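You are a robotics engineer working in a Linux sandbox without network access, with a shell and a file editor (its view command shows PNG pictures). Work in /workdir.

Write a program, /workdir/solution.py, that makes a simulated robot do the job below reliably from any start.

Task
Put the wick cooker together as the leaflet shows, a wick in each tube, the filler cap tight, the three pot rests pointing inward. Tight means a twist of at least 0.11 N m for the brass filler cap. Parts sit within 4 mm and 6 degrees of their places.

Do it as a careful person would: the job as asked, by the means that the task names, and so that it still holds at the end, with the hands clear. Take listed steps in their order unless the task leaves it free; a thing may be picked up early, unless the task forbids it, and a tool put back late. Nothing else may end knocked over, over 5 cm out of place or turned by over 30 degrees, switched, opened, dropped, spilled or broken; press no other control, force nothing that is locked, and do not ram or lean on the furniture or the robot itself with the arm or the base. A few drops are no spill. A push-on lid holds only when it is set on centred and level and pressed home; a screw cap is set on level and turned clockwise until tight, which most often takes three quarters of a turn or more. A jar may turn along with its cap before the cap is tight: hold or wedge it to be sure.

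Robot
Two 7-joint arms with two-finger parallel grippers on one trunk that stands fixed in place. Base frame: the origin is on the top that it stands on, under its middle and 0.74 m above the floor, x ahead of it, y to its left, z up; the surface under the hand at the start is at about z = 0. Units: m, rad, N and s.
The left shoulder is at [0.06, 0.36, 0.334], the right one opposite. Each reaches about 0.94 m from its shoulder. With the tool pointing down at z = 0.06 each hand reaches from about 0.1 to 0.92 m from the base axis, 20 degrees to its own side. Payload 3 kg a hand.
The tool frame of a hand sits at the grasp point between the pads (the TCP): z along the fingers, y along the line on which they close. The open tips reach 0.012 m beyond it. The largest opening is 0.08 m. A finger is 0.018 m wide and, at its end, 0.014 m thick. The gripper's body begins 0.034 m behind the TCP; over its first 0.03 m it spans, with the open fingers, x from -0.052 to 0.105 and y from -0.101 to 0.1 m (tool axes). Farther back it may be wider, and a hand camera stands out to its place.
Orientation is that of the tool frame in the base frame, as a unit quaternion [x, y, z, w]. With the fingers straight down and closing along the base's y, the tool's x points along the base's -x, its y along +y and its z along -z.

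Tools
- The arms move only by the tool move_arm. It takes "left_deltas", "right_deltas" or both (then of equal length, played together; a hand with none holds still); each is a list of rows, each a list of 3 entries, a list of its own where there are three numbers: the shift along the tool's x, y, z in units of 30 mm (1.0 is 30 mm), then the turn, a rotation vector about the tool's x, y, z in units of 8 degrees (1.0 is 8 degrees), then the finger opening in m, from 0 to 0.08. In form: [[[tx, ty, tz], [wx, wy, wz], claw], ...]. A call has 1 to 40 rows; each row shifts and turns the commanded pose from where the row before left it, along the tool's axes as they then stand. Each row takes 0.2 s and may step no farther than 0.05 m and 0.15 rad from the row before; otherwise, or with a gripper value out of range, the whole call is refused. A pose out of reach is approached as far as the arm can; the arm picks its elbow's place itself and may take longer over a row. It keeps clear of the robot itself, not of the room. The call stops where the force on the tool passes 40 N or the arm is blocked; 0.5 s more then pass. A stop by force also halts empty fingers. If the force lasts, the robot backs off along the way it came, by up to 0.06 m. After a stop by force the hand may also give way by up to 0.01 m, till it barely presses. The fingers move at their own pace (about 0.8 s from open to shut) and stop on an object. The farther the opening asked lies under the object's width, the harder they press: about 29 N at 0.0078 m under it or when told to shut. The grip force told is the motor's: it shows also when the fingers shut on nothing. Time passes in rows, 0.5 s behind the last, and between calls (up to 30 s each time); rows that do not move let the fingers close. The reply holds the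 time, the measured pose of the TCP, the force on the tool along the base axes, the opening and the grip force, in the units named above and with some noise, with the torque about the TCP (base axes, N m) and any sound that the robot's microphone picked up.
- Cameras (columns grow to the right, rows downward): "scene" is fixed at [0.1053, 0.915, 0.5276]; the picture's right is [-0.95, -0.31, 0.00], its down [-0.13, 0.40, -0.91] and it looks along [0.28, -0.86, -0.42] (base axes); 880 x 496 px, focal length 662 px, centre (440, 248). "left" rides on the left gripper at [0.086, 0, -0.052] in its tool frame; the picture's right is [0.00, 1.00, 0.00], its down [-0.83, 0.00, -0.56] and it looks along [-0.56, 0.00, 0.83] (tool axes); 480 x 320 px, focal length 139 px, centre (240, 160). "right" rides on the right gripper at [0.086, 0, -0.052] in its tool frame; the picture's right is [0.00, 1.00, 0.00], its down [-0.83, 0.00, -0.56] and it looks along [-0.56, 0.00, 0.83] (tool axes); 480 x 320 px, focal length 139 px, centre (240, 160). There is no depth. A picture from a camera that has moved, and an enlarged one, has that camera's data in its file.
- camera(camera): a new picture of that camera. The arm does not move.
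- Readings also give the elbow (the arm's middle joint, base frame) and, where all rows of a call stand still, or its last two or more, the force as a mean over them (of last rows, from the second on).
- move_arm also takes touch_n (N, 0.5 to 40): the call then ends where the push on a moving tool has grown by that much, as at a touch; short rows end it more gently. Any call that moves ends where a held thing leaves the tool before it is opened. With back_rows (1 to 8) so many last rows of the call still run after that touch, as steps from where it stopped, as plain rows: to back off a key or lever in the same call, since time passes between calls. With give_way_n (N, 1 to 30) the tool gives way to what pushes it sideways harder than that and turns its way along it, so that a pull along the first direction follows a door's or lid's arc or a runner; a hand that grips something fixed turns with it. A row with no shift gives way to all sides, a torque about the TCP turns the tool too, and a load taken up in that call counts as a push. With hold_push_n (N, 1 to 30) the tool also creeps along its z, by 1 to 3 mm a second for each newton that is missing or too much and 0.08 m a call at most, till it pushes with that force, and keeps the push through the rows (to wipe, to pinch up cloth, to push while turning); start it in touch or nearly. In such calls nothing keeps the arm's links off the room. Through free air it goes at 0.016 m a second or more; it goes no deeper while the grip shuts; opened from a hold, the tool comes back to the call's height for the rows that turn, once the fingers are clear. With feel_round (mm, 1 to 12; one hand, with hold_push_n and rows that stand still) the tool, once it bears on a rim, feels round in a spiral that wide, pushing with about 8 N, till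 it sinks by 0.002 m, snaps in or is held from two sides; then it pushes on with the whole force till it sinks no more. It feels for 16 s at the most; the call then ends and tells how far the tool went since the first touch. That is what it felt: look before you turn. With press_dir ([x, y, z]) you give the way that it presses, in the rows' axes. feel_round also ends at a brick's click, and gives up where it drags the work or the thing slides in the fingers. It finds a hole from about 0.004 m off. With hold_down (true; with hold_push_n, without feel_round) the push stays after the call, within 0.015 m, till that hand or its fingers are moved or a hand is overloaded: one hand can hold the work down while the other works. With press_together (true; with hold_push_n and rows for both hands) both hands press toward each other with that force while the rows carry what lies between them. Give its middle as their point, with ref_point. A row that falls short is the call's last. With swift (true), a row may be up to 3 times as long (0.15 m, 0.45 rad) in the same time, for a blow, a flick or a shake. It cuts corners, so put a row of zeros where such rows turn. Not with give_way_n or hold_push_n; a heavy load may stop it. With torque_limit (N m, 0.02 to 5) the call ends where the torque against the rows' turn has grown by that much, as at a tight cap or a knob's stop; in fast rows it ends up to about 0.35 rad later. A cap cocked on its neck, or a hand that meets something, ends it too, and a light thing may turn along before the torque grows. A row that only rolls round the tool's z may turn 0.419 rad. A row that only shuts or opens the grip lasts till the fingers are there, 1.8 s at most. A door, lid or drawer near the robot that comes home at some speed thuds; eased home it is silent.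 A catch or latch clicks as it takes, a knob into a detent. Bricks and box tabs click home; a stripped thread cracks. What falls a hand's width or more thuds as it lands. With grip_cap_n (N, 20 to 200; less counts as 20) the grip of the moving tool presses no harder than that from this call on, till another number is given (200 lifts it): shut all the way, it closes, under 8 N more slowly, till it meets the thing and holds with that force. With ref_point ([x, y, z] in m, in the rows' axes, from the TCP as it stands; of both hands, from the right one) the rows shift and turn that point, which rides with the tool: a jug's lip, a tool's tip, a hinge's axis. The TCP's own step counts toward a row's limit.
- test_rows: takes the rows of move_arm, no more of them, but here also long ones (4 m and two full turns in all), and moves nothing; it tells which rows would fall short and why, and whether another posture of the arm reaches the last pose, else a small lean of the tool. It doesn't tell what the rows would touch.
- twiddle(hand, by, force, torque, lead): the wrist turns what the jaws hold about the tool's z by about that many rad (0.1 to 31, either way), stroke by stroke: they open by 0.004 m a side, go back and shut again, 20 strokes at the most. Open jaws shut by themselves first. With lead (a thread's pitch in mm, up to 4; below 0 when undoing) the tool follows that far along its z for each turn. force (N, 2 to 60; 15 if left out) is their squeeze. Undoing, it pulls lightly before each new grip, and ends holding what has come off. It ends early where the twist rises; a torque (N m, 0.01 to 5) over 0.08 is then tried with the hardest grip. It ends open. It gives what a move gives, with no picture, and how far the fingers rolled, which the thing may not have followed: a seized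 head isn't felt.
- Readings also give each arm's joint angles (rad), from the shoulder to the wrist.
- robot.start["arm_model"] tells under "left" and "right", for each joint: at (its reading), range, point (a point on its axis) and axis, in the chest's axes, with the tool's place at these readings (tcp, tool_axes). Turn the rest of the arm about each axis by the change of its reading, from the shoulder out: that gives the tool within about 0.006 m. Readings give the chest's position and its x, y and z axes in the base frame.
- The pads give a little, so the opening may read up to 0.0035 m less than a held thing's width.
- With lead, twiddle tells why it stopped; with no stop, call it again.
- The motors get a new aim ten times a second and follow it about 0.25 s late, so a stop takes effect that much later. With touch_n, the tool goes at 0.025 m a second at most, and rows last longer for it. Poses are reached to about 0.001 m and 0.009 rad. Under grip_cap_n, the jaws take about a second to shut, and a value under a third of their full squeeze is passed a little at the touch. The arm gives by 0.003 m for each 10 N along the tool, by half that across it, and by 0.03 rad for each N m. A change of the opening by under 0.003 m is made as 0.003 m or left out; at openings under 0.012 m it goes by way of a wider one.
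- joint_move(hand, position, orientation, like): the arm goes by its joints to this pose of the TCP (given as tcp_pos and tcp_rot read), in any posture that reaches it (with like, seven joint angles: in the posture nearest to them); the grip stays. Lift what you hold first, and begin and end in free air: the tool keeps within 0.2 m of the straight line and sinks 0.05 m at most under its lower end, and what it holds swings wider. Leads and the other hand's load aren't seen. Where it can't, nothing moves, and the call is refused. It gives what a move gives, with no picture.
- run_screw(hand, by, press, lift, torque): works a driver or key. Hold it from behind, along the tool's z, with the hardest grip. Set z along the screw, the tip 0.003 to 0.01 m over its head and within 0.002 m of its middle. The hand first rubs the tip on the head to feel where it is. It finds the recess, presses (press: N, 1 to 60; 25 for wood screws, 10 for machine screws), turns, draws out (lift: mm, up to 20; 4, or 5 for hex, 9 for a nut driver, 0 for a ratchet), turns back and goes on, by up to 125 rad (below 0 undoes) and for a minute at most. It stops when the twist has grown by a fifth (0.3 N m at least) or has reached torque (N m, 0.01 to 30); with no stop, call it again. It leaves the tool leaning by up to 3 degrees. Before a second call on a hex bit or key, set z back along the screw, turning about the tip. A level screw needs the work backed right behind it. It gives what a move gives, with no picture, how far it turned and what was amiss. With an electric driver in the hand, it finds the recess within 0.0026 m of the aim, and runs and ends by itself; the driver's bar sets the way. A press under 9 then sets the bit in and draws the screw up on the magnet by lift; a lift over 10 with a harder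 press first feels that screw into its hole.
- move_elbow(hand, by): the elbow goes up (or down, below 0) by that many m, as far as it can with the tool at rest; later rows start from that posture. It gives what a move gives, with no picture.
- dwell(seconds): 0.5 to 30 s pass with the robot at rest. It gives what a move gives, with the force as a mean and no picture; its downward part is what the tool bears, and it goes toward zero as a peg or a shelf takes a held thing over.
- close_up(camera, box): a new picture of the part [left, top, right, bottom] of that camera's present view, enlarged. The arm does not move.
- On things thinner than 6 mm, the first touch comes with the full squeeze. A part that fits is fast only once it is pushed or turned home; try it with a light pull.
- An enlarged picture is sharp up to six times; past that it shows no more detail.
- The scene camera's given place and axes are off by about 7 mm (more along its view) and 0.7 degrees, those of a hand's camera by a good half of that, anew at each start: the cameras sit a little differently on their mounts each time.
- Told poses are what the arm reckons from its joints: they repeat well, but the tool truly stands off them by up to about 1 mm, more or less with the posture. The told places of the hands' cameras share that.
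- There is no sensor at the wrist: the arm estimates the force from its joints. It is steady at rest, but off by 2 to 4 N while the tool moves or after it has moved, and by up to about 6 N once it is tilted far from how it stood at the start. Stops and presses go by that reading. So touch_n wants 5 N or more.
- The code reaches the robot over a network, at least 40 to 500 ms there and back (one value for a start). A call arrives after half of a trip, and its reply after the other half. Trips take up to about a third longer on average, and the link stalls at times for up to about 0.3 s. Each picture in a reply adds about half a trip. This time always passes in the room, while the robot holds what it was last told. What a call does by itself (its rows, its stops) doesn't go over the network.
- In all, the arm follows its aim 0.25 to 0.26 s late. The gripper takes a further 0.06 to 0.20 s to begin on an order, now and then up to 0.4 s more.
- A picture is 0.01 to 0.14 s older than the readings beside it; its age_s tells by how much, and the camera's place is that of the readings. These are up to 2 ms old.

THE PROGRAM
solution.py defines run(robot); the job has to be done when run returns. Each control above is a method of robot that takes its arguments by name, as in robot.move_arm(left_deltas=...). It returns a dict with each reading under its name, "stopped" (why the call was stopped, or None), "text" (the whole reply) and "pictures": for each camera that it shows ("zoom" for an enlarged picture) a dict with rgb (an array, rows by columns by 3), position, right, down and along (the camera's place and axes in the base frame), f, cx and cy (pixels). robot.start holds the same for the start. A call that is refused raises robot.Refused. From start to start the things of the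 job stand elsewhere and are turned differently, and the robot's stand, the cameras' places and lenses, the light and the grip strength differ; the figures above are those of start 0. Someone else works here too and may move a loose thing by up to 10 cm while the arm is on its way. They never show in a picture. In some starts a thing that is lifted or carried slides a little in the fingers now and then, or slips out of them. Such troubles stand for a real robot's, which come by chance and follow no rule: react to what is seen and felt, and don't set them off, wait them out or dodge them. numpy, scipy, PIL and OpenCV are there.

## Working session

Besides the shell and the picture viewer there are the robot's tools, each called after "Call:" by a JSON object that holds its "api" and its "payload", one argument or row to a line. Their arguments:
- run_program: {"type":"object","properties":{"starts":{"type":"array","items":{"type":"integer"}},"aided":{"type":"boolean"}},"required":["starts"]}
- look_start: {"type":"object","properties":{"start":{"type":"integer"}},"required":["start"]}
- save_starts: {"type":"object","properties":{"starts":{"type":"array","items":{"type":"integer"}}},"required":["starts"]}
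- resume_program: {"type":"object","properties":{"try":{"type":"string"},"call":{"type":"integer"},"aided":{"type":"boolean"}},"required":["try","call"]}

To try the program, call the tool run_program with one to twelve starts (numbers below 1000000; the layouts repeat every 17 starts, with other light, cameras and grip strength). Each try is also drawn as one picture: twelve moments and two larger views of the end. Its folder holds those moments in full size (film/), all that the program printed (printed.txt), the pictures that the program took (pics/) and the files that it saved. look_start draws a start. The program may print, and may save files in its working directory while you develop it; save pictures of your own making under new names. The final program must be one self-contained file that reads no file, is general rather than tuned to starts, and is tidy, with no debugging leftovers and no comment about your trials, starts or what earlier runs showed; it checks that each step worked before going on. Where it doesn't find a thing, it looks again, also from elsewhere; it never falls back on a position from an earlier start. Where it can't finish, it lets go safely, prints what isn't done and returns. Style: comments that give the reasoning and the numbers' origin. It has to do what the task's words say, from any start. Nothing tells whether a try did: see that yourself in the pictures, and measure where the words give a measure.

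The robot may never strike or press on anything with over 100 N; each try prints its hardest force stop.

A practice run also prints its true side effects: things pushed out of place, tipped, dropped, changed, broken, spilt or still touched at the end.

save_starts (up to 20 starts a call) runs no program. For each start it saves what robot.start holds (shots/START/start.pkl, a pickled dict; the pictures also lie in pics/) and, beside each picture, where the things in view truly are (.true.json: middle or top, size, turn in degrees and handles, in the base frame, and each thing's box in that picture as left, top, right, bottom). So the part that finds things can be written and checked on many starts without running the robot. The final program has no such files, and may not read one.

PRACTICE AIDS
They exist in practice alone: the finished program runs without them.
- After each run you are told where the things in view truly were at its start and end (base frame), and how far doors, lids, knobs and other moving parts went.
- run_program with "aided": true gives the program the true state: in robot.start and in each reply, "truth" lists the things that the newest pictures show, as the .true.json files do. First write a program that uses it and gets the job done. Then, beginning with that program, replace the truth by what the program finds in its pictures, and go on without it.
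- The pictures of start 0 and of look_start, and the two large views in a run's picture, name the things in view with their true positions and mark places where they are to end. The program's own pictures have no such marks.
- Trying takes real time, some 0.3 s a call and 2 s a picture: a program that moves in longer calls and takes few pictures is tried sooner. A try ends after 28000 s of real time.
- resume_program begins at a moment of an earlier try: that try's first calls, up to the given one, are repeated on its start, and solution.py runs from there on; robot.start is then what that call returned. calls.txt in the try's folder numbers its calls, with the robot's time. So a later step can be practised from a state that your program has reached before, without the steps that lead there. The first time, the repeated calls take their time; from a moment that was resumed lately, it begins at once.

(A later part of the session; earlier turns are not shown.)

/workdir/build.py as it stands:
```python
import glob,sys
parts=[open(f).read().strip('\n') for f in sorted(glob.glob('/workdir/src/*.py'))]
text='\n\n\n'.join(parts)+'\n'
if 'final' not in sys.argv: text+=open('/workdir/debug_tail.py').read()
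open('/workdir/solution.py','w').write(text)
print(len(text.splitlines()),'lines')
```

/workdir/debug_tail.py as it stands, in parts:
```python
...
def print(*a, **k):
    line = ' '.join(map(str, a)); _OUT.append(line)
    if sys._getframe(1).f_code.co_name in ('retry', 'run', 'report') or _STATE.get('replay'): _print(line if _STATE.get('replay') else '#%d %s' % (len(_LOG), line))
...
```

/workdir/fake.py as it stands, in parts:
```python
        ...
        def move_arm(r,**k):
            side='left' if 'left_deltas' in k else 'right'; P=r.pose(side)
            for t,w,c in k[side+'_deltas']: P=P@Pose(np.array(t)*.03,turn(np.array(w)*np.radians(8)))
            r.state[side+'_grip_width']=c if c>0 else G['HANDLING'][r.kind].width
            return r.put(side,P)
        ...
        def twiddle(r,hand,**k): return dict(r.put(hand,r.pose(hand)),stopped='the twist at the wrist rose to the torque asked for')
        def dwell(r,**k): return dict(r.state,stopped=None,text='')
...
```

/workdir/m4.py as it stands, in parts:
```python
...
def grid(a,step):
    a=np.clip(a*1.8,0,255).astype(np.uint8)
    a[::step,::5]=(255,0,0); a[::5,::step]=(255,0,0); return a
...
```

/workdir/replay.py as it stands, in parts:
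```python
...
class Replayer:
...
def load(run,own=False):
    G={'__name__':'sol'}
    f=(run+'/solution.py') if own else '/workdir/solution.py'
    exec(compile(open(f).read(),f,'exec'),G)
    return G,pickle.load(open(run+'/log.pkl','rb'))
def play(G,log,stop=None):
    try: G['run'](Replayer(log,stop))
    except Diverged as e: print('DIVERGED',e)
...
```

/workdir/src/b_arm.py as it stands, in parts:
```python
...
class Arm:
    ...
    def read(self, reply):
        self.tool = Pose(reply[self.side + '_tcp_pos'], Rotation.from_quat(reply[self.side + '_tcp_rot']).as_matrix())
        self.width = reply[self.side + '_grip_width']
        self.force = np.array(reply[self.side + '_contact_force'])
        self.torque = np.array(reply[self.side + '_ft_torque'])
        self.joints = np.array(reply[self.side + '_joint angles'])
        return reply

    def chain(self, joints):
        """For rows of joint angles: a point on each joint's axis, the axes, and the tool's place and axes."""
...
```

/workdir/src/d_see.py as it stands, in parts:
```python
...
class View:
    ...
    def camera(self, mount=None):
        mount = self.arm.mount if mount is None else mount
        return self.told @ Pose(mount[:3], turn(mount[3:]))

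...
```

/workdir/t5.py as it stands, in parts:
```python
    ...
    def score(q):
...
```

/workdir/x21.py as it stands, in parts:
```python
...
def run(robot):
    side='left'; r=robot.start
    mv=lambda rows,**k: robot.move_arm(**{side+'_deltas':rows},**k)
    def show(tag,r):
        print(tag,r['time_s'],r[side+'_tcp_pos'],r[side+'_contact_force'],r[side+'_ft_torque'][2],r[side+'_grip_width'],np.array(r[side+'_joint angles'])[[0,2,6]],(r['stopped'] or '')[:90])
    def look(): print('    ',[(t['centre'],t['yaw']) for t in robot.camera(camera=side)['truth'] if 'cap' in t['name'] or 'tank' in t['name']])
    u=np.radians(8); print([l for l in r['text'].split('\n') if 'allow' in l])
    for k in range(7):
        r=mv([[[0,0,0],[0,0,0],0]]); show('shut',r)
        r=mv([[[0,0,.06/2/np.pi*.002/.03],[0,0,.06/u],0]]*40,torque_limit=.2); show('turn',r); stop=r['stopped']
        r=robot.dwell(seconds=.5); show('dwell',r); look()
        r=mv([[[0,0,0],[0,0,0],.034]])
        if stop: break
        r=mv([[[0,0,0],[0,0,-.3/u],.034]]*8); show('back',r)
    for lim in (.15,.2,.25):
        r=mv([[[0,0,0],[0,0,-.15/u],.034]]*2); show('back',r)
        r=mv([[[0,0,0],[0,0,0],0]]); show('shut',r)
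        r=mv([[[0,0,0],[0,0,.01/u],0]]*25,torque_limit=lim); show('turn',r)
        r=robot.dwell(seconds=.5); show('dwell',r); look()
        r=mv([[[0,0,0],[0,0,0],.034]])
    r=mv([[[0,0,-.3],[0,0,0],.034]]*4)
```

Call:
{"api": "resume_program", "payload": {
  "try": "020_start1",
  "call": 122,
  "aided": true
}}

```text
start 1: the program ran to its end; ended at 262 s after 24 calls; force stops 0; side effects: none; picture: runs/023_start1/film.png
truly, at the start (base frame, m): green fuel tank middle [0.333, -0.002, 0.062], turned 83.0 degrees; cotton wick middle [0.252, -0.152, 0.041], turned -90.0 degrees; cotton wick middle [0.252, -0.2, 0.041], turned -90.0 degrees; cotton wick middle [0.252, -0.248, 0.041], turned -90.0 degrees; cotton wick middle [0.302, -0.152, 0.041], turned -90.0 degrees; cotton wick middle [0.302, -0.2, 0.041], turned -90.0 degrees; cotton wick middle [0.302, -0.248, 0.041], turned -90.0 degrees; narrow burner sleeve middle [0.258, 0.358, 0.051], turned -170.0 degrees; wide burner sleeve middle [0.094, 0.127, 0.043], turned 57.0 degrees; wind shield middle [0.432, 0.228, 0.054], turned -90.0 degrees; flame spreader middle [0.342, -0.304, 0.021], turned -90.0 degrees; iron pot rest middle [0.438, -0.147, 0.072], turned 0.0 degrees; iron pot rest middle [0.439, -0.197, 0.072], turned 0.0 degrees; iron pot rest middle [0.439, -0.247, 0.072], turned 0.0 degrees; brass filler cap middle [0.407, -0.347, 0.014], turned -88.0 degrees; leaflet middle [0.629, -0.002, 0.133], turned -90.0 degrees
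truly, at the end (base frame, m): green fuel tank middle [0.333, -0.002, 0.062], turned 83.0 degrees; cotton wick middle [0.252, -0.152, 0.041], turned -90.0 degrees; cotton wick middle [0.252, -0.2, 0.041], turned -90.0 degrees; cotton wick middle [0.252, -0.248, 0.041], turned -90.0 degrees; cotton wick middle [0.302, -0.152, 0.041], turned -90.0 degrees; cotton wick middle [0.302, -0.2, 0.041], turned -90.0 degrees; cotton wick middle [0.302, -0.248, 0.041], turned -90.0 degrees; narrow burner sleeve middle [0.258, 0.358, 0.051], turned -170.0 degrees; wide burner sleeve middle [0.094, 0.127, 0.043], turned 57.0 degrees; wind shield middle [0.432, 0.228, 0.054], turned -90.0 degrees; flame spreader middle [0.342, -0.304, 0.021], turned -90.0 degrees; iron pot rest middle [0.438, -0.147, 0.072], turned 0.0 degrees; iron pot rest middle [0.438, -0.197, 0.072], turned 0.0 degrees; iron pot rest middle [0.438, -0.247, 0.072], turned 0.0 degrees; brass filler cap middle [0.42, -0.012, 0.076], turned -95.0 degrees; blue work board middle [0.362, 0.018, 0.018], turned -90.0 degrees
["left joints allow a turn about the tool's z of: [1.571, -5.411]"]
shut 217.7 [0.4195, -0.0133, 0.0891] [-0.4, 1.0, -0.1] -0.07 0.0259 [ 0.831 -0.024 -2.738] 
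turn 223.4 [0.4191, -0.0138, 0.0889] [1.1, 0.4, 0.2] -0.06 0.0259 [ 0.552  0.236 -3.634] stopped in row 19 (left hand): the torque grew by the amount asked; the commanded pose is 
dwell 224.6 [0.4191, -0.0138, 0.0889] [1.0, 0.1, 0.2] -0.06 0.0259 [ 0.553  0.234 -3.634] 
     [([0.333, -0.002, 0.062], 83.0), ([0.42, -0.012, 0.076], -51.0)]
back 227.3 [0.4192, -0.0137, 0.0887] [-0.6, -0.2, -1.0] 0.06 0.0339 [ 0.553  0.234 -3.335] 
shut 228.5 [0.4192, -0.0137, 0.0889] [0.4, -0.2, -0.5] 0.01 0.0259 [ 0.552  0.234 -3.337] 
turn 234.6 [0.4191, -0.0137, 0.0888] [1.5, -1.7, -1.2] -0.1 0.0259 [ 0.497  0.286 -3.553] 
dwell 235.9 [0.4191, -0.0137, 0.0889] [1.5, -1.6, -1.3] -0.09 0.0259 [ 0.497  0.284 -3.552] 
     [([0.333, -0.002, 0.062], 83.0), ([0.42, -0.012, 0.076], -66.0)]
back 238.5 [0.4193, -0.0135, 0.0886] [3.1, -1.5, -2.3] 0.04 0.0339 [ 0.545  0.241 -3.278] 
shut 239.7 [0.4192, -0.0136, 0.0886] [2.5, -2.0, -2.2] 0.01 0.0259 [ 0.545  0.241 -3.279] 
turn 246.2 [0.4189, -0.0136, 0.0883] [3.0, -0.3, -0.9] -0.01 0.0259 [ 0.489  0.293 -3.498] 
dwell 247.6 [0.4189, -0.0136, 0.0883] [3.0, -0.3, -1.0] -0.01 0.0259 [ 0.489  0.293 -3.498] 
     [([0.333, -0.002, 0.062], 83.0), ([0.42, -0.012, 0.076], -81.0)]
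back 250.2 [0.4189, -0.0138, 0.0886] [0.8, -1.2, -2.5] 0.09 0.0339 [ 0.543  0.244 -3.215] 
shut 251.4 [0.4191, -0.0137, 0.0887] [2.6, -0.7, -2.7] 0.04 0.0259 [ 0.543  0.244 -3.217] 
turn 257.1 [0.419, -0.0138, 0.0886] [0.9, 0.0, -0.5] 0.03 0.0259 [ 0.518  0.265 -3.454] 
dwell 258.4 [0.419, -0.0138, 0.0886] [1.0, 0.0, -0.6] 0.03 0.0259 [ 0.518  0.265 -3.454] 
     [([0.333, -0.002, 0.062], 83.0), ([0.42, -0.012, 0.076], -95.0)]
```

```bash
cd /workdir; python build.py; cat > t13.py <<'E'
from replay import *
import glob
rows=[]
for run in glob.glob('runs/020_start*')+['runs/019_start0']:
    G,log=load(run); R=Replayer(log); arms={s:G['Arm'](R,s) for s in ('left','right')}
    for i,(n,k,r) in enumerate(log):
        if n=='joint_move':
            a=arms[k['hand']]; pv=a.chain(np.array([k['like']]))[0][0]
            pts=np.r_[np.linspace(pv[3],pv[5],9),[pv[6]]]; d=np.linalg.norm(pts[:,:2],axis=1)
            rows.append((d.min(),isinstance(r,str),pts[d.argmin()].round(3),pv[3].round(2),pv[5].round(2)))
rows.sort(key=lambda r:r[0]); last=None
for r in rows[:40]:
    if last is None or abs(r[0]-last)>1e-4: print('%.3f'%r[0],*r[1:])
    last=r[0]
E
python t13.py; cat > t14.py <<'E'
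from replay import *
import glob
G,log=load(glob.glob('runs/'+sys.argv[1].replace(':','_start'))[0],True); G['_print']=lambda l:print(l) if 'rest' in l else None
pk=G['Chart'].peaks
def p(c,score,least,apart,count):
    f=sys._getframe(1)
    if f.f_locals.get('kind')=='rest' and count:
        for cell in pk(c,score,.2,apart,6): print('peak',c.grid[cell],score[cell])
        cv2.imwrite('v/m.png',np.hstack([cv2.resize(np.clip(np.exp(v.logs),0,255).astype(np.uint8),(480,320))[::-1,::-1,::-1] for v in c.views]))
    return pk(c,score,least,apart,count)
G['Chart'].peaks=p
play(G,log,int(sys.argv[2]))
E
python t14.py 020:0 62; python t14.py 020:2 52
```

```text
1350 lines
0.111 True [0.105 0.035 0.52 ] [0.08 0.2  0.62] [ 0.13 -0.13  0.42]
0.118 True [0.116 0.024 0.478] [0.09 0.17 0.6 ] [ 0.14 -0.13  0.36]
0.121 True [ 0.121 -0.001  0.489] [ 0.09 -0.21  0.62] [0.14 0.12 0.41]
0.121 True [ 0.121 -0.001  0.489] [ 0.09 -0.21  0.62] [0.14 0.12 0.41]
0.121 True [0.121 0.011 0.45 ] [0.09 0.19 0.61] [ 0.14 -0.1   0.35]
0.127 True [ 0.125 -0.018  0.496] [ 0.09 -0.22  0.63] [0.15 0.1  0.42]
0.128 False [ 0.128 -0.005  0.468] [ 0.08 -0.24  0.64] [0.14 0.07 0.41]
0.149 False [0.144 0.039 0.538] [0.09 0.25 0.64] [ 0.18 -0.09  0.48]
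0.159 False [0.156 0.031 0.52 ] [0.08 0.28 0.65] [ 0.18 -0.05  0.48]
0.159 False [0.149 0.056 0.553] [0.1  0.23 0.63] [ 0.2  -0.12  0.48]
0.159 False [0.157 0.025 0.546] [0.11 0.2  0.62] [ 0.21 -0.15  0.48]
0.167 False [0.153 0.067 0.514] [0.13 0.14 0.57] [ 0.23 -0.16  0.35]
0.168 False [0.154 0.068 0.539] [0.13 0.15 0.58] [ 0.24 -0.19  0.42]
0.170 False [0.163 0.049 0.456] [0.12 0.18 0.6 ] [ 0.21 -0.08  0.31]
0.173 False [0.166 0.05  0.488] [0.14 0.12 0.55] [ 0.24 -0.18  0.31]
0.174 False [0.162 0.064 0.501] [0.12 0.17 0.59] [ 0.22 -0.12  0.35]
0.176 False [0.171 0.042 0.518] [0.14 0.13 0.55] [ 0.26 -0.22  0.42]
0.182 False [0.17  0.065 0.48 ] [0.12 0.2  0.61] [ 0.22 -0.07  0.35]
0.184 False [ 0.174 -0.061  0.452] [ 0.08 -0.32  0.66] [ 0.19 -0.02  0.42]
0.185 False [0.171 0.071 0.502] [0.13 0.18 0.6 ] [ 0.24 -0.11  0.35]
0.187 False [0.17  0.077 0.53 ] [0.14 0.16 0.58] [ 0.26 -0.16  0.39]
0.188 False [0.177 0.064 0.507] [0.15 0.14 0.56] [ 0.27 -0.17  0.35]
0.189 False [0.177 0.066 0.5  ] [0.13 0.17 0.59] [ 0.25 -0.11  0.35]
0.196 False [0.178 0.082 0.458] [0.18 0.08 0.46] [ 0.33 -0.27  0.36]
0.196 False [0.182 0.074 0.508] [0.16 0.12 0.52] [ 0.31 -0.22  0.39]
0.197 False [0.166 0.105 0.476] [0.03 0.43 0.65] [0.17 0.11 0.48]
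0.198 False [0.189 0.06  0.496] [0.14 0.17 0.58] [ 0.27 -0.12  0.35]
0.203 False [ 0.19  -0.072  0.508] [ 0.17 -0.11  0.52] [0.33 0.23 0.43]
0.203 False [ 0.193 -0.063  0.49 ] [ 0.17 -0.11  0.5 ] [0.33 0.23 0.38]
peak [ 0.4541 -0.0975  0.    ] 0.8445512
peak [ 0.4561 -0.1495  0.    ] 0.81019753
peak [ 0.4561 -0.1975  0.    ] 0.60293114
peak [0.3821 0.0285 0.    ] 0.4489699
peak [ 0.4161 -0.0975  0.    ] 0.4451449
peak [ 0.4181 -0.1495  0.    ] 0.43565232
    fit #61 locate rest n3 sup 0.85 d [-0.1 -0.2 -0.0] [ 0.3 -1.2 -1.2] tilt 1.3 err [0.4 -0.1 -0.4] true tilt 1
  found rest [ 0.4568 -0.0971  0.008 ]
    fit #61 locate rest n3 sup 0.82 d [-2.0 2.1 -0.3] [ 1.2 -0.6 -0.6] tilt 1.3 err [-0.2 1.0 -0.5] true tilt 1
  found rest [ 0.4554 -0.1449  0.0077]
    fit #61 locate rest n3 sup 0.89 d [-2.3 0.2 0.2] [ 0.2 -1.7 -0.7] tilt 1.7 err [-0.3 0.1 -0.2] true tilt 1
  found rest [ 0.4576 -0.1969  0.0083]
DIVERGED stop
peak [ 0.4558 -0.2481  0.    ] 0.88193846
peak [ 0.4558 -0.1981  0.    ] 0.6797602
peak [ 0.4538 -0.2961  0.    ] 0.5638909
peak [ 0.4158 -0.1981  0.    ] 0.48678795
peak [ 0.4178 -0.2481  0.    ] 0.44959867
peak [ 0.3578 -0.0841  0.    ] 0.30445945
    fit #52 locate rest n3 sup 0.80 d [-1.4 0.9 -0.6] [ 1.4 -0.4 -0.6] tilt 1.5 err [-0.2 1.6 -0.7] true tilt 1
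  found rest [ 0.4552 -0.244   0.0074]
    fit #52 locate rest n3 sup 0.82 d [-1.7 0.9 0.0] [ 0.5 -0.9 -0.6] tilt 1.0 err [0.0 0.5 -0.2] true tilt 1
  found rest [ 0.456  -0.1962  0.0081]
DIVERGED stop
```

View /workdir/v/m.png

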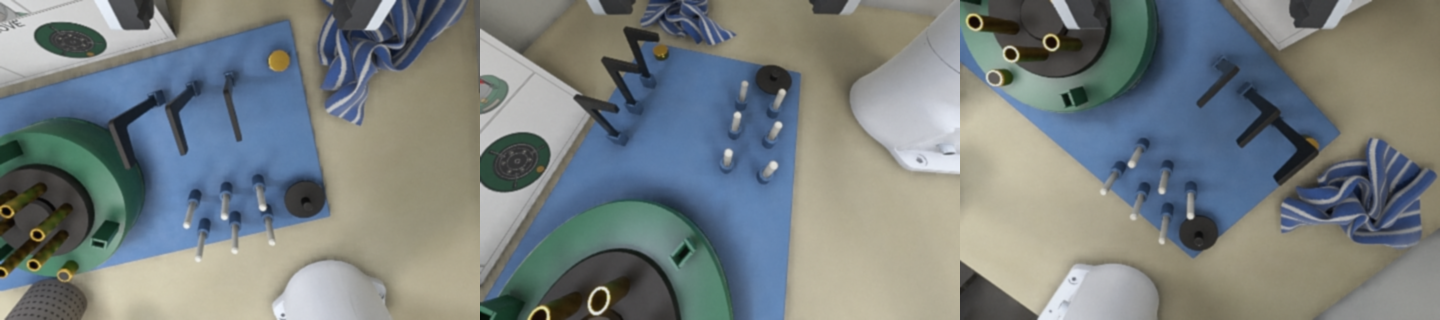

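```bash
cd /workdir && python - <<'E'
s=open('x21.py').read()
s=s.replace("    for k in range(7):","    r=mv([[[0,0,0],[0,0,-.3/u],.034]]*11); show('back',r)\n    for k in range(7):")
s=s.replace("r=mv([[[0,0,.06/2/np.pi*.002/.03],[0,0,.06/u],0]]*40,torque_limit=.2)","r=mv([[[0,0,0],[0,0,.06/u],0]]*40,torque_limit=.2,hold_push_n=6)")
s=s.replace("        r=robot.dwell(seconds=.5); show('dwell',r); look()\n        r=mv([[[0,0,0],[0,0,0],.034]])\n        if stop","        look()\n        r=mv([[[0,0,0],[0,0,0],.034]]); show('open',r)\n        if stop")
open('x21.py','w').write(s)
E
cp x21.py solution.py
```

```text
(no output)
```

Call:
{"api": "resume_program", "payload": {
  "try": "020_start1",
  "call": 122,
  "aided": true
}}

```text
start 1: the program ran to its end; ended at 269 s after 29 calls; force stops 0; side effects: none; picture: runs/024_start1/film.png
truly, at the start (base frame, m): green fuel tank middle [0.333, -0.002, 0.062], turned 83.0 degrees; cotton wick middle [0.252, -0.152, 0.041], turned -90.0 degrees; cotton wick middle [0.252, -0.2, 0.041], turned -90.0 degrees; cotton wick middle [0.252, -0.248, 0.041], turned -90.0 degrees; cotton wick middle [0.302, -0.152, 0.041], turned -90.0 degrees; cotton wick middle [0.302, -0.2, 0.041], turned -90.0 degrees; cotton wick middle [0.302, -0.248, 0.041], turned -90.0 degrees; narrow burner sleeve middle [0.258, 0.358, 0.051], turned -170.0 degrees; wide burner sleeve middle [0.094, 0.127, 0.043], turned 57.0 degrees; wind shield middle [0.432, 0.228, 0.054], turned -90.0 degrees; flame spreader middle [0.342, -0.304, 0.021], turned -90.0 degrees; iron pot rest middle [0.438, -0.147, 0.072], turned 0.0 degrees; iron pot rest middle [0.439, -0.197, 0.072], turned 0.0 degrees; iron pot rest middle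 [0.439, -0.247, 0.072], turned 0.0 degrees; brass filler cap middle [0.407, -0.347, 0.014], turned -88.0 degrees; leaflet middle [0.629, -0.002, 0.133], turned -90.0 degrees
truly, at the end (base frame, m): green fuel tank middle [0.333, -0.002, 0.062], turned 83.0 degrees; cotton wick middle [0.252, -0.152, 0.041], turned -90.0 degrees; cotton wick middle [0.252, -0.2, 0.041], turned -90.0 degrees; cotton wick middle [0.252, -0.248, 0.041], turned -90.0 degrees; cotton wick middle [0.302, -0.152, 0.041], turned -90.0 degrees; cotton wick middle [0.302, -0.2, 0.041], turned -90.0 degrees; cotton wick middle [0.302, -0.248, 0.041], turned -90.0 degrees; wide burner sleeve middle [0.094, 0.127, 0.043], turned 57.0 degrees; wind shield middle [0.432, 0.228, 0.054], turned -90.0 degrees; flame spreader middle [0.342, -0.304, 0.021], turned -90.0 degrees; iron pot rest middle [0.438, -0.147, 0.072], turned 0.0 degrees; iron pot rest middle [0.438, -0.197, 0.072], turned 0.0 degrees; iron pot rest middle [0.438, -0.247, 0.072], turned 0.0 degrees; brass filler cap middle [0.42, -0.013, 0.076], turned -152.0 degrees; blue work board middle [0.362, 0.018, 0.018], turned -90.0 degrees; leaflet middle [0.629, -0.002, 0.133], turned -90.0 degrees
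ck 219.3 [0.4188, -0.015, 0.0891] [0.9, -0.1, -0.8] -0.05 0.0339 [ 1.48  -0.625  0.215] 
shut 220.5 [0.4192, -0.0135, 0.0889] [1.5, 1.9, -0.6] 0.08 0.0259 [ 1.478 -0.627  0.213] 
turn 229.6 [0.4184, -0.0139, 0.0885] [-2.2, 1.3, 6.4] 0.07 0.0259 [ 0.922 -0.106 -1.887] 
     [([0.333, -0.002, 0.062], 83.0), ([0.42, -0.013, 0.076], -128.0)]
open 232.1 [0.4184, -0.0139, 0.0885] [0.0, -1.1, -1.0] 0.04 0.0339 [ 0.92  -0.105 -1.887] 
back 234.4 [0.4185, -0.0146, 0.0857] [1.4, -1.6, -2.1] -0.08 0.0339 [ 1.384 -0.534  0.253] 
shut 235.6 [0.4186, -0.0137, 0.0856] [1.9, 0.4, -1.6] -0.06 0.0259 [ 1.384 -0.534  0.25 ] 
turn 236.8 [0.4187, -0.0137, 0.0856] [2.6, -2.5, -0.7] 0.13 0.0259 [ 1.37  -0.522  0.209] stopped in row 3 (left hand): the torque grew by the amount asked; the commanded pose is n
     [([0.333, -0.002, 0.062], 83.0), ([0.42, -0.013, 0.076], -131.0)]
open 238.8 [0.4187, -0.0137, 0.0856] [2.8, -2.9, -0.9] 0.11 0.0339 [ 1.37  -0.522  0.209] 
back 240.1 [0.4186, -0.0138, 0.0856] [0.3, -3.4, -0.5] -0.16 0.0339 [ 1.417 -0.565  0.475] 
shut 241.4 [0.4184, -0.0138, 0.0856] [0.0, -2.8, -1.0] -0.17 0.0259 [ 1.417 -0.565  0.476] 
turn 244.2 [0.4184, -0.0137, 0.0856] [-0.7, -3.9, -1.0] 0.03 0.0259 [ 1.4  -0.55  0.41] stopped in row 8 (left hand): the torque grew by the amount asked; the commanded pose is n
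dwell 245.4 [0.4184, -0.0137, 0.0856] [-0.7, -3.9, -1.1] 0.04 0.0259 [ 1.4  -0.55  0.41] 
     [([0.333, -0.002, 0.062], 83.0), ([0.42, -0.013, 0.076], -136.0)]
back 248.1 [0.4185, -0.0134, 0.0853] [0.6, 0.0, -2.5] -0.24 0.0339 [ 1.449 -0.595  0.681] 
shut 249.2 [0.4187, -0.0136, 0.0855] [1.2, -1.5, -2.0] -0.22 0.0262 [ 1.447 -0.595  0.679] 
turn 256.0 [0.4188, -0.0136, 0.0854] [1.3, -1.3, -1.6] -0.01 0.0262 [ 1.401 -0.552  0.496] stopped in row 22 (left hand): the torque grew by the amount asked; the commanded pose is 
dwell 257.3 [0.4188, -0.0136, 0.0854] [1.3, -1.0, -1.5] 0.01 0.0262 [ 1.401 -0.552  0.496] 
     [([0.333, -0.002, 0.062], 83.0), ([0.42, -0.013, 0.076], -148.0)]
back 259.9 [0.4188, -0.0133, 0.0852] [0.0, -1.1, -1.9] -0.07 0.0342 [ 1.45  -0.597  0.766] 
shut 261.1 [0.419, -0.0134, 0.0852] [0.1, -2.0, -1.7] -0.1 0.0256 [ 1.449 -0.597  0.764] 
turn 264.9 [0.419, -0.0135, 0.0852] [1.1, -1.4, -0.2] 0.16 0.0256 [ 1.431 -0.581  0.7  ] stopped in row 10 (left hand): the torque grew by the amount asked; the commanded pose is 
dwell 266.1 [0.419, -0.0135, 0.0852] [1.1, -1.3, -0.1] 0.17 0.0256 [ 1.431 -0.581  0.7  ] 
     [([0.333, -0.002, 0.062], 83.0)]
```

```bash
cd /workdir; cat > x22.py <<'E'
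import numpy as np
from scipy.spatial.transform import Rotation as Ro
def run(robot):
    side='left'; r=robot.start
    mv=lambda rows,**k: robot.move_arm(**{side+'_deltas':rows},**k)
    def show(tag,r):
        print(tag,r[side+'_tcp_pos'][2],r[side+'_contact_force'][2],'T',r[side+'_ft_torque'][2],r[side+'_joint angles'][6],(r['stopped'] or '')[11:18],'HEARD '+r['text'].split('heard')[1][:30] if 'heard' in r['text'] else '')
    def look(): print('    ',[(t['centre'],t['yaw']) for t in robot.camera(camera=side)['truth'] if 'cap' in t['name'] or 'tank' in t['name']])
    u=np.radians(8)
    def regrip(back):
        n=int(back/.3)+2
        return mv([[[0,0,0],[0,0,-(back+.15)/n/u],.034]]*n+[[[0,0,0],[0,0,.05/u],.034]]*3+[[[0,0,0],[0,0,0],0]])
    back=3.3
    for k in range(9):
        r=regrip(back); show('grip',r); R0=Ro.from_quat(r[side+'_tcp_rot'])
        r=mv([[[0,0,.0018/.03],[0,0,0],0]]+[[[0,0,.06/2/np.pi*.002/.03],[0,0,.06/u],0]]*39,torque_limit=.22); show('turn',r); stop=r['stopped']
        back=(R0.inv()*Ro.from_quat(r[side+'_tcp_rot'])).as_rotvec()[2]
        if stop:
            look(); r=mv([[[0,0,0],[0,0,.02/u],0]]*4); show('nudge',r); look(); back+=.08
            n=globals().setdefault('N',[]); n.append(1)
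            if len(n)==2: break
        else: r=mv([[[0,0,-.0018/.03],[0,0,0],0]])
        r=mv([[[0,0,0],[0,0,0],.034]])
    for push in (.002,.003):
        r=mv([[[0,0,push/.03],[0,0,0],0]]+[[[0,0,0],[0,0,.02/u],0]]*4); show('hard',r); look()
E
cp x22.py solution.py
```

```text
(no output)
```

Call:
{"api": "resume_program", "payload": {
  "try": "020_start1",
  "call": 122,
  "aided": true
}}

```text
start 1: the program ran to its end; ended at 302 s after 27 calls; force stops 0; side effects: ws cap is still touched; picture: runs/025_start1/film.png
truly, at the start (base frame, m): green fuel tank middle [0.333, -0.002, 0.062], turned 83.0 degrees; cotton wick middle [0.252, -0.152, 0.041], turned -90.0 degrees; cotton wick middle [0.252, -0.2, 0.041], turned -90.0 degrees; cotton wick middle [0.252, -0.248, 0.041], turned -90.0 degrees; cotton wick middle [0.302, -0.152, 0.041], turned -90.0 degrees; cotton wick middle [0.302, -0.2, 0.041], turned -90.0 degrees; cotton wick middle [0.302, -0.248, 0.041], turned -90.0 degrees; narrow burner sleeve middle [0.258, 0.358, 0.051], turned -170.0 degrees; wide burner sleeve middle [0.094, 0.127, 0.043], turned 57.0 degrees; wind shield middle [0.432, 0.228, 0.054], turned -90.0 degrees; flame spreader middle [0.342, -0.304, 0.021], turned -90.0 degrees; iron pot rest middle [0.438, -0.147, 0.072], turned 0.0 degrees; iron pot rest middle [0.439, -0.197, 0.072], turned 0.0 degrees; iron pot rest middle [0.439, -0.247, 0.072], turned 0.0 degrees; brass filler cap middle [0.407, -0.347, 0.014], turned -88.0 degrees; leaflet middle [0.629, -0.002, 0.133], turned -90.0 degrees
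truly, at the end (base frame, m): green fuel tank middle [0.334, -0.002, 0.062], turned 83.0 degrees; cotton wick middle [0.252, -0.152, 0.041], turned -90.0 degrees; cotton wick middle [0.252, -0.2, 0.041], turned -90.0 degrees; cotton wick middle [0.252, -0.248, 0.041], turned -90.0 degrees; cotton wick middle [0.302, -0.152, 0.041], turned -90.0 degrees; cotton wick middle [0.302, -0.2, 0.041], turned -90.0 degrees; cotton wick middle [0.302, -0.248, 0.041], turned -90.0 degrees; wide burner sleeve middle [0.094, 0.127, 0.043], turned 57.0 degrees; wind shield middle [0.432, 0.228, 0.054], turned -90.0 degrees; flame spreader middle [0.342, -0.304, 0.021], turned -90.0 degrees; iron pot rest middle [0.438, -0.147, 0.071], turned 0.0 degrees; iron pot rest middle [0.438, -0.197, 0.071], turned 0.0 degrees; iron pot rest middle [0.438, -0.247, 0.071], turned 0.0 degrees; brass filler cap middle [0.42, -0.014, 0.074], turned 163.0 degrees; blue work board middle [0.362, 0.018, 0.018], turned -90.0 degrees; leaflet middle [0.629, -0.002, 0.133], turned -90.0 degrees
grip 0.0889 -2.1 T 0.02 0.208  
turn 0.0885 2.1 T -0.14 -1.861  
grip 0.0886 -3.3 T -0.02 0.209  
turn 0.0882 1.4 T -0.17 -1.874  
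grip 0.0889 -1.1 T -0.03 0.211  
turn 0.0885 0.1 T -0.09 -1.876  
grip 0.0886 -3.0 T -0.11 0.225  
turn 0.0884 0.6 T 0.09 -0.855 row 22  
     [([0.333, -0.002, 0.062], 83.0), ([0.42, -0.013, 0.075], -103.0)]
nudge 0.0884 -1.0 T 0.08 -0.925  
     [([0.333, -0.002, 0.062], 83.0), ([0.42, -0.013, 0.075], -107.0)]
grip 0.0883 -1.7 T -0.05 0.223  
turn 0.0881 -1.2 T 0.08 -0.965 row 24  
     [([0.333, -0.002, 0.062], 83.0), ([0.42, -0.013, 0.074], 177.0)]
nudge 0.0881 -1.4 T -0.02 -1.033  
     [([0.333, -0.002, 0.062], 83.0), ([0.42, -0.013, 0.074], 172.0)]
hard 0.0881 3.2 T -0.04 -1.101  
     [([0.333, -0.002, 0.062], 83.0), ([0.42, -0.014, 0.074], 168.0)]
hard 0.0881 12.3 T -0.09 -1.175  
     [([0.333, -0.002, 0.062], 83.0), ([0.42, -0.014, 0.074], 163.0)]
```

```bash
cd /workdir && cat > x23.py <<'E'
import numpy as np
from scipy.spatial.transform import Rotation as Ro
def run(robot):
    side='left'; r=robot.start
    mv=lambda rows,**k: robot.move_arm(**{side+'_deltas':rows},**k)
    def show(tag,r):
        print(tag,r['time_s'],r[side+'_tcp_pos'],r[side+'_grip_width'],np.round(r[side+'_joint angles'],2)[[0,2,6]],[l[:40] for l in r['text'].split('\n') if not l.startswith(('left','right','chest','time'))])
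    def look(): print('    ',[(t['centre'],t['yaw']) for t in robot.camera(camera=side)['truth'] if 'cap' in t['name'] or 'tank' in t['name']])
    u=np.radians(8)
    def roll(a,w):
        n=int(abs(a)/.3)+2
        return mv([[[0,0,0],[0,0,a/n/u],w]]*n)
    r=roll(-3.,.034); R0=Ro.from_quat(r[side+'_tcp_rot'])
    for k in range(8):
        r=robot.twiddle(hand=side,by=2.,force=15,torque=.2,lead=2); show('tw',r); stop=r['stopped']
        if stop: break
        r=roll(-(R0.inv()*Ro.from_quat(r[side+'_tcp_rot'])).as_rotvec()[2],.034)
    look(); mv([[[0,0,0],[0,0,0],0]])
    for k in range(3):
        r=mv([[[0,0,0],[0,0,.02/u],0]]*3); print(r[side+'_ft_torque'],'heard' in r['text']); look()
    mv([[[0,0,0],[0,0,0],.034]])
E
cp x23.py solution.py
```

```text
(no output)
```

Call:
{"api": "resume_program", "payload": {
  "try": "020_start1",
  "call": 122,
  "aided": true
}}

```text
start 1: the program ran to its end; ended at 304 s after 23 calls; force stops 0; side effects: none; picture: runs/026_start1/film.png
truly, at the start (base frame, m): green fuel tank middle [0.333, -0.002, 0.062], turned 83.0 degrees; cotton wick middle [0.252, -0.152, 0.041], turned -90.0 degrees; cotton wick middle [0.252, -0.2, 0.041], turned -90.0 degrees; cotton wick middle [0.252, -0.248, 0.041], turned -90.0 degrees; cotton wick middle [0.302, -0.152, 0.041], turned -90.0 degrees; cotton wick middle [0.302, -0.2, 0.041], turned -90.0 degrees; cotton wick middle [0.302, -0.248, 0.041], turned -90.0 degrees; narrow burner sleeve middle [0.258, 0.358, 0.051], turned -170.0 degrees; wide burner sleeve middle [0.094, 0.127, 0.043], turned 57.0 degrees; wind shield middle [0.432, 0.228, 0.054], turned -90.0 degrees; flame spreader middle [0.342, -0.304, 0.021], turned -90.0 degrees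; iron pot rest middle [0.438, -0.147, 0.072], turned 0.0 degrees; iron pot rest middle [0.439, -0.197, 0.072], turned 0.0 degrees; iron pot rest middle [0.439, -0.247, 0.072], turned 0.0 degrees; brass filler cap middle [0.407, -0.347, 0.014], turned -88.0 degrees; leaflet middle [0.629, -0.002, 0.133], turned -90.0 degrees
truly, at the end (base frame, m): green fuel tank middle [0.333, -0.002, 0.062], turned 83.0 degrees; cotton wick middle [0.252, -0.152, 0.041], turned -90.0 degrees; cotton wick middle [0.252, -0.2, 0.041], turned -90.0 degrees; cotton wick middle [0.252, -0.248, 0.041], turned -90.0 degrees; cotton wick middle [0.302, -0.152, 0.041], turned -90.0 degrees; cotton wick middle [0.302, -0.2, 0.041], turned -90.0 degrees; cotton wick middle [0.302, -0.248, 0.041], turned -90.0 degrees; narrow burner sleeve middle [0.258, 0.358, 0.051], turned -170.0 degrees; wide burner sleeve middle [0.094, 0.127, 0.043], turned 57.0 degrees; wind shield middle [0.432, 0.228, 0.054], turned -90.0 degrees; flame spreader middle [0.342, -0.304, 0.021], turned -90.0 degrees; iron pot rest middle [0.438, -0.147, 0.071], turned 0.0 degrees; iron pot rest middle [0.438, -0.197, 0.071], turned 0.0 degrees; iron pot rest middle [0.438, -0.247, 0.071], turned 0.0 degrees; brass filler cap middle [0.419, -0.013, 0.074], turned 8.0 degrees; blue work board middle [0.362, 0.018, 0.018], turned -90.0 degrees
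tw 227.5 [0.4186, -0.0135, 0.0886] 0.041 [ 0.68  0.12 -1.68] ['hardest press of base, trunk or arm so f', 'stops so far: 3', 'fingers rolled: 2.007', 'strokes: 2']
tw 238.2 [0.419, -0.0132, 0.0881] 0.041 [ 0.46  0.32 -1.54] ['hardest press of base, trunk or arm so f', 'stops so far: 3', 'fingers rolled: 2.007', 'strokes: 2']
tw 248.8 [0.4186, -0.0138, 0.0877] 0.0413 [ 0.31  0.46 -1.47] ['hardest press of base, trunk or arm so f', 'stops so far: 3', 'fingers rolled: 2.007', 'strokes: 2']
tw 259.4 [0.4188, -0.0133, 0.0867] 0.0413 [ 0.24  0.53 -1.43] ['hardest press of base, trunk or arm so f', 'stops so far: 3', 'fingers rolled: 2.007', 'strokes: 2']
tw 269.7 [0.4191, -0.0131, 0.0863] 0.0413 [ 0.2   0.56 -1.4 ] ['hardest press of base, trunk or arm so f', 'stops so far: 3', 'fingers rolled: 2.007', 'strokes: 2']
tw 280.4 [0.419, -0.0132, 0.0853] 0.0413 [ 0.19  0.57 -1.39] ['hardest press of base, trunk or arm so f', 'stops so far: 3', 'fingers rolled: 2.007', 'strokes: 2']
tw 296.2 [0.419, -0.014, 0.0854] 0.0413 [ 0.44  0.34 -0.24] ['hardest press of base, trunk or arm so f', 'stops so far: 3', 'fingers rolled: 0.367', 'strokes: 2', 'stopped: the twist at the wrist rose to ']
     [([0.333, -0.002, 0.062], 83.0), ([0.419, -0.013, 0.074], 11.0)]
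[0.28, 0.09, 0.09] False
     [([0.333, -0.002, 0.062], 83.0), ([0.419, -0.013, 0.074], 8.0)]
[0.23, 0.27, 0.23] False
     [([0.333, -0.002, 0.062], 83.0), ([0.419, -0.013, 0.074], 8.0)]
[0.06, 0.1, 0.16] False
     [([0.333, -0.002, 0.062], 83.0), ([0.419, -0.013, 0.074], 8.0)]
```

```bash
cd /workdir && wc -l src/*.py && cat build.py
```

```text
   67 src/a_head.py
  138 src/b_arm.py
  155 src/c_parts.py
  208 src/d_see.py
  145 src/e_find.py
  177 src/f_room.py
  383 src/g_job.py
 1273 total
import glob,sys
parts=[open(f).read().strip('\n') for f in sorted(glob.glob('/workdir/src/*.py'))]
text='\n\n\n'.join(parts)+'\n'
if 'final' not in sys.argv: text+=open('/workdir/debug_tail.py').read()
open('/workdir/solution.py','w').write(text)
print(len(text.splitlines()),'lines')
```

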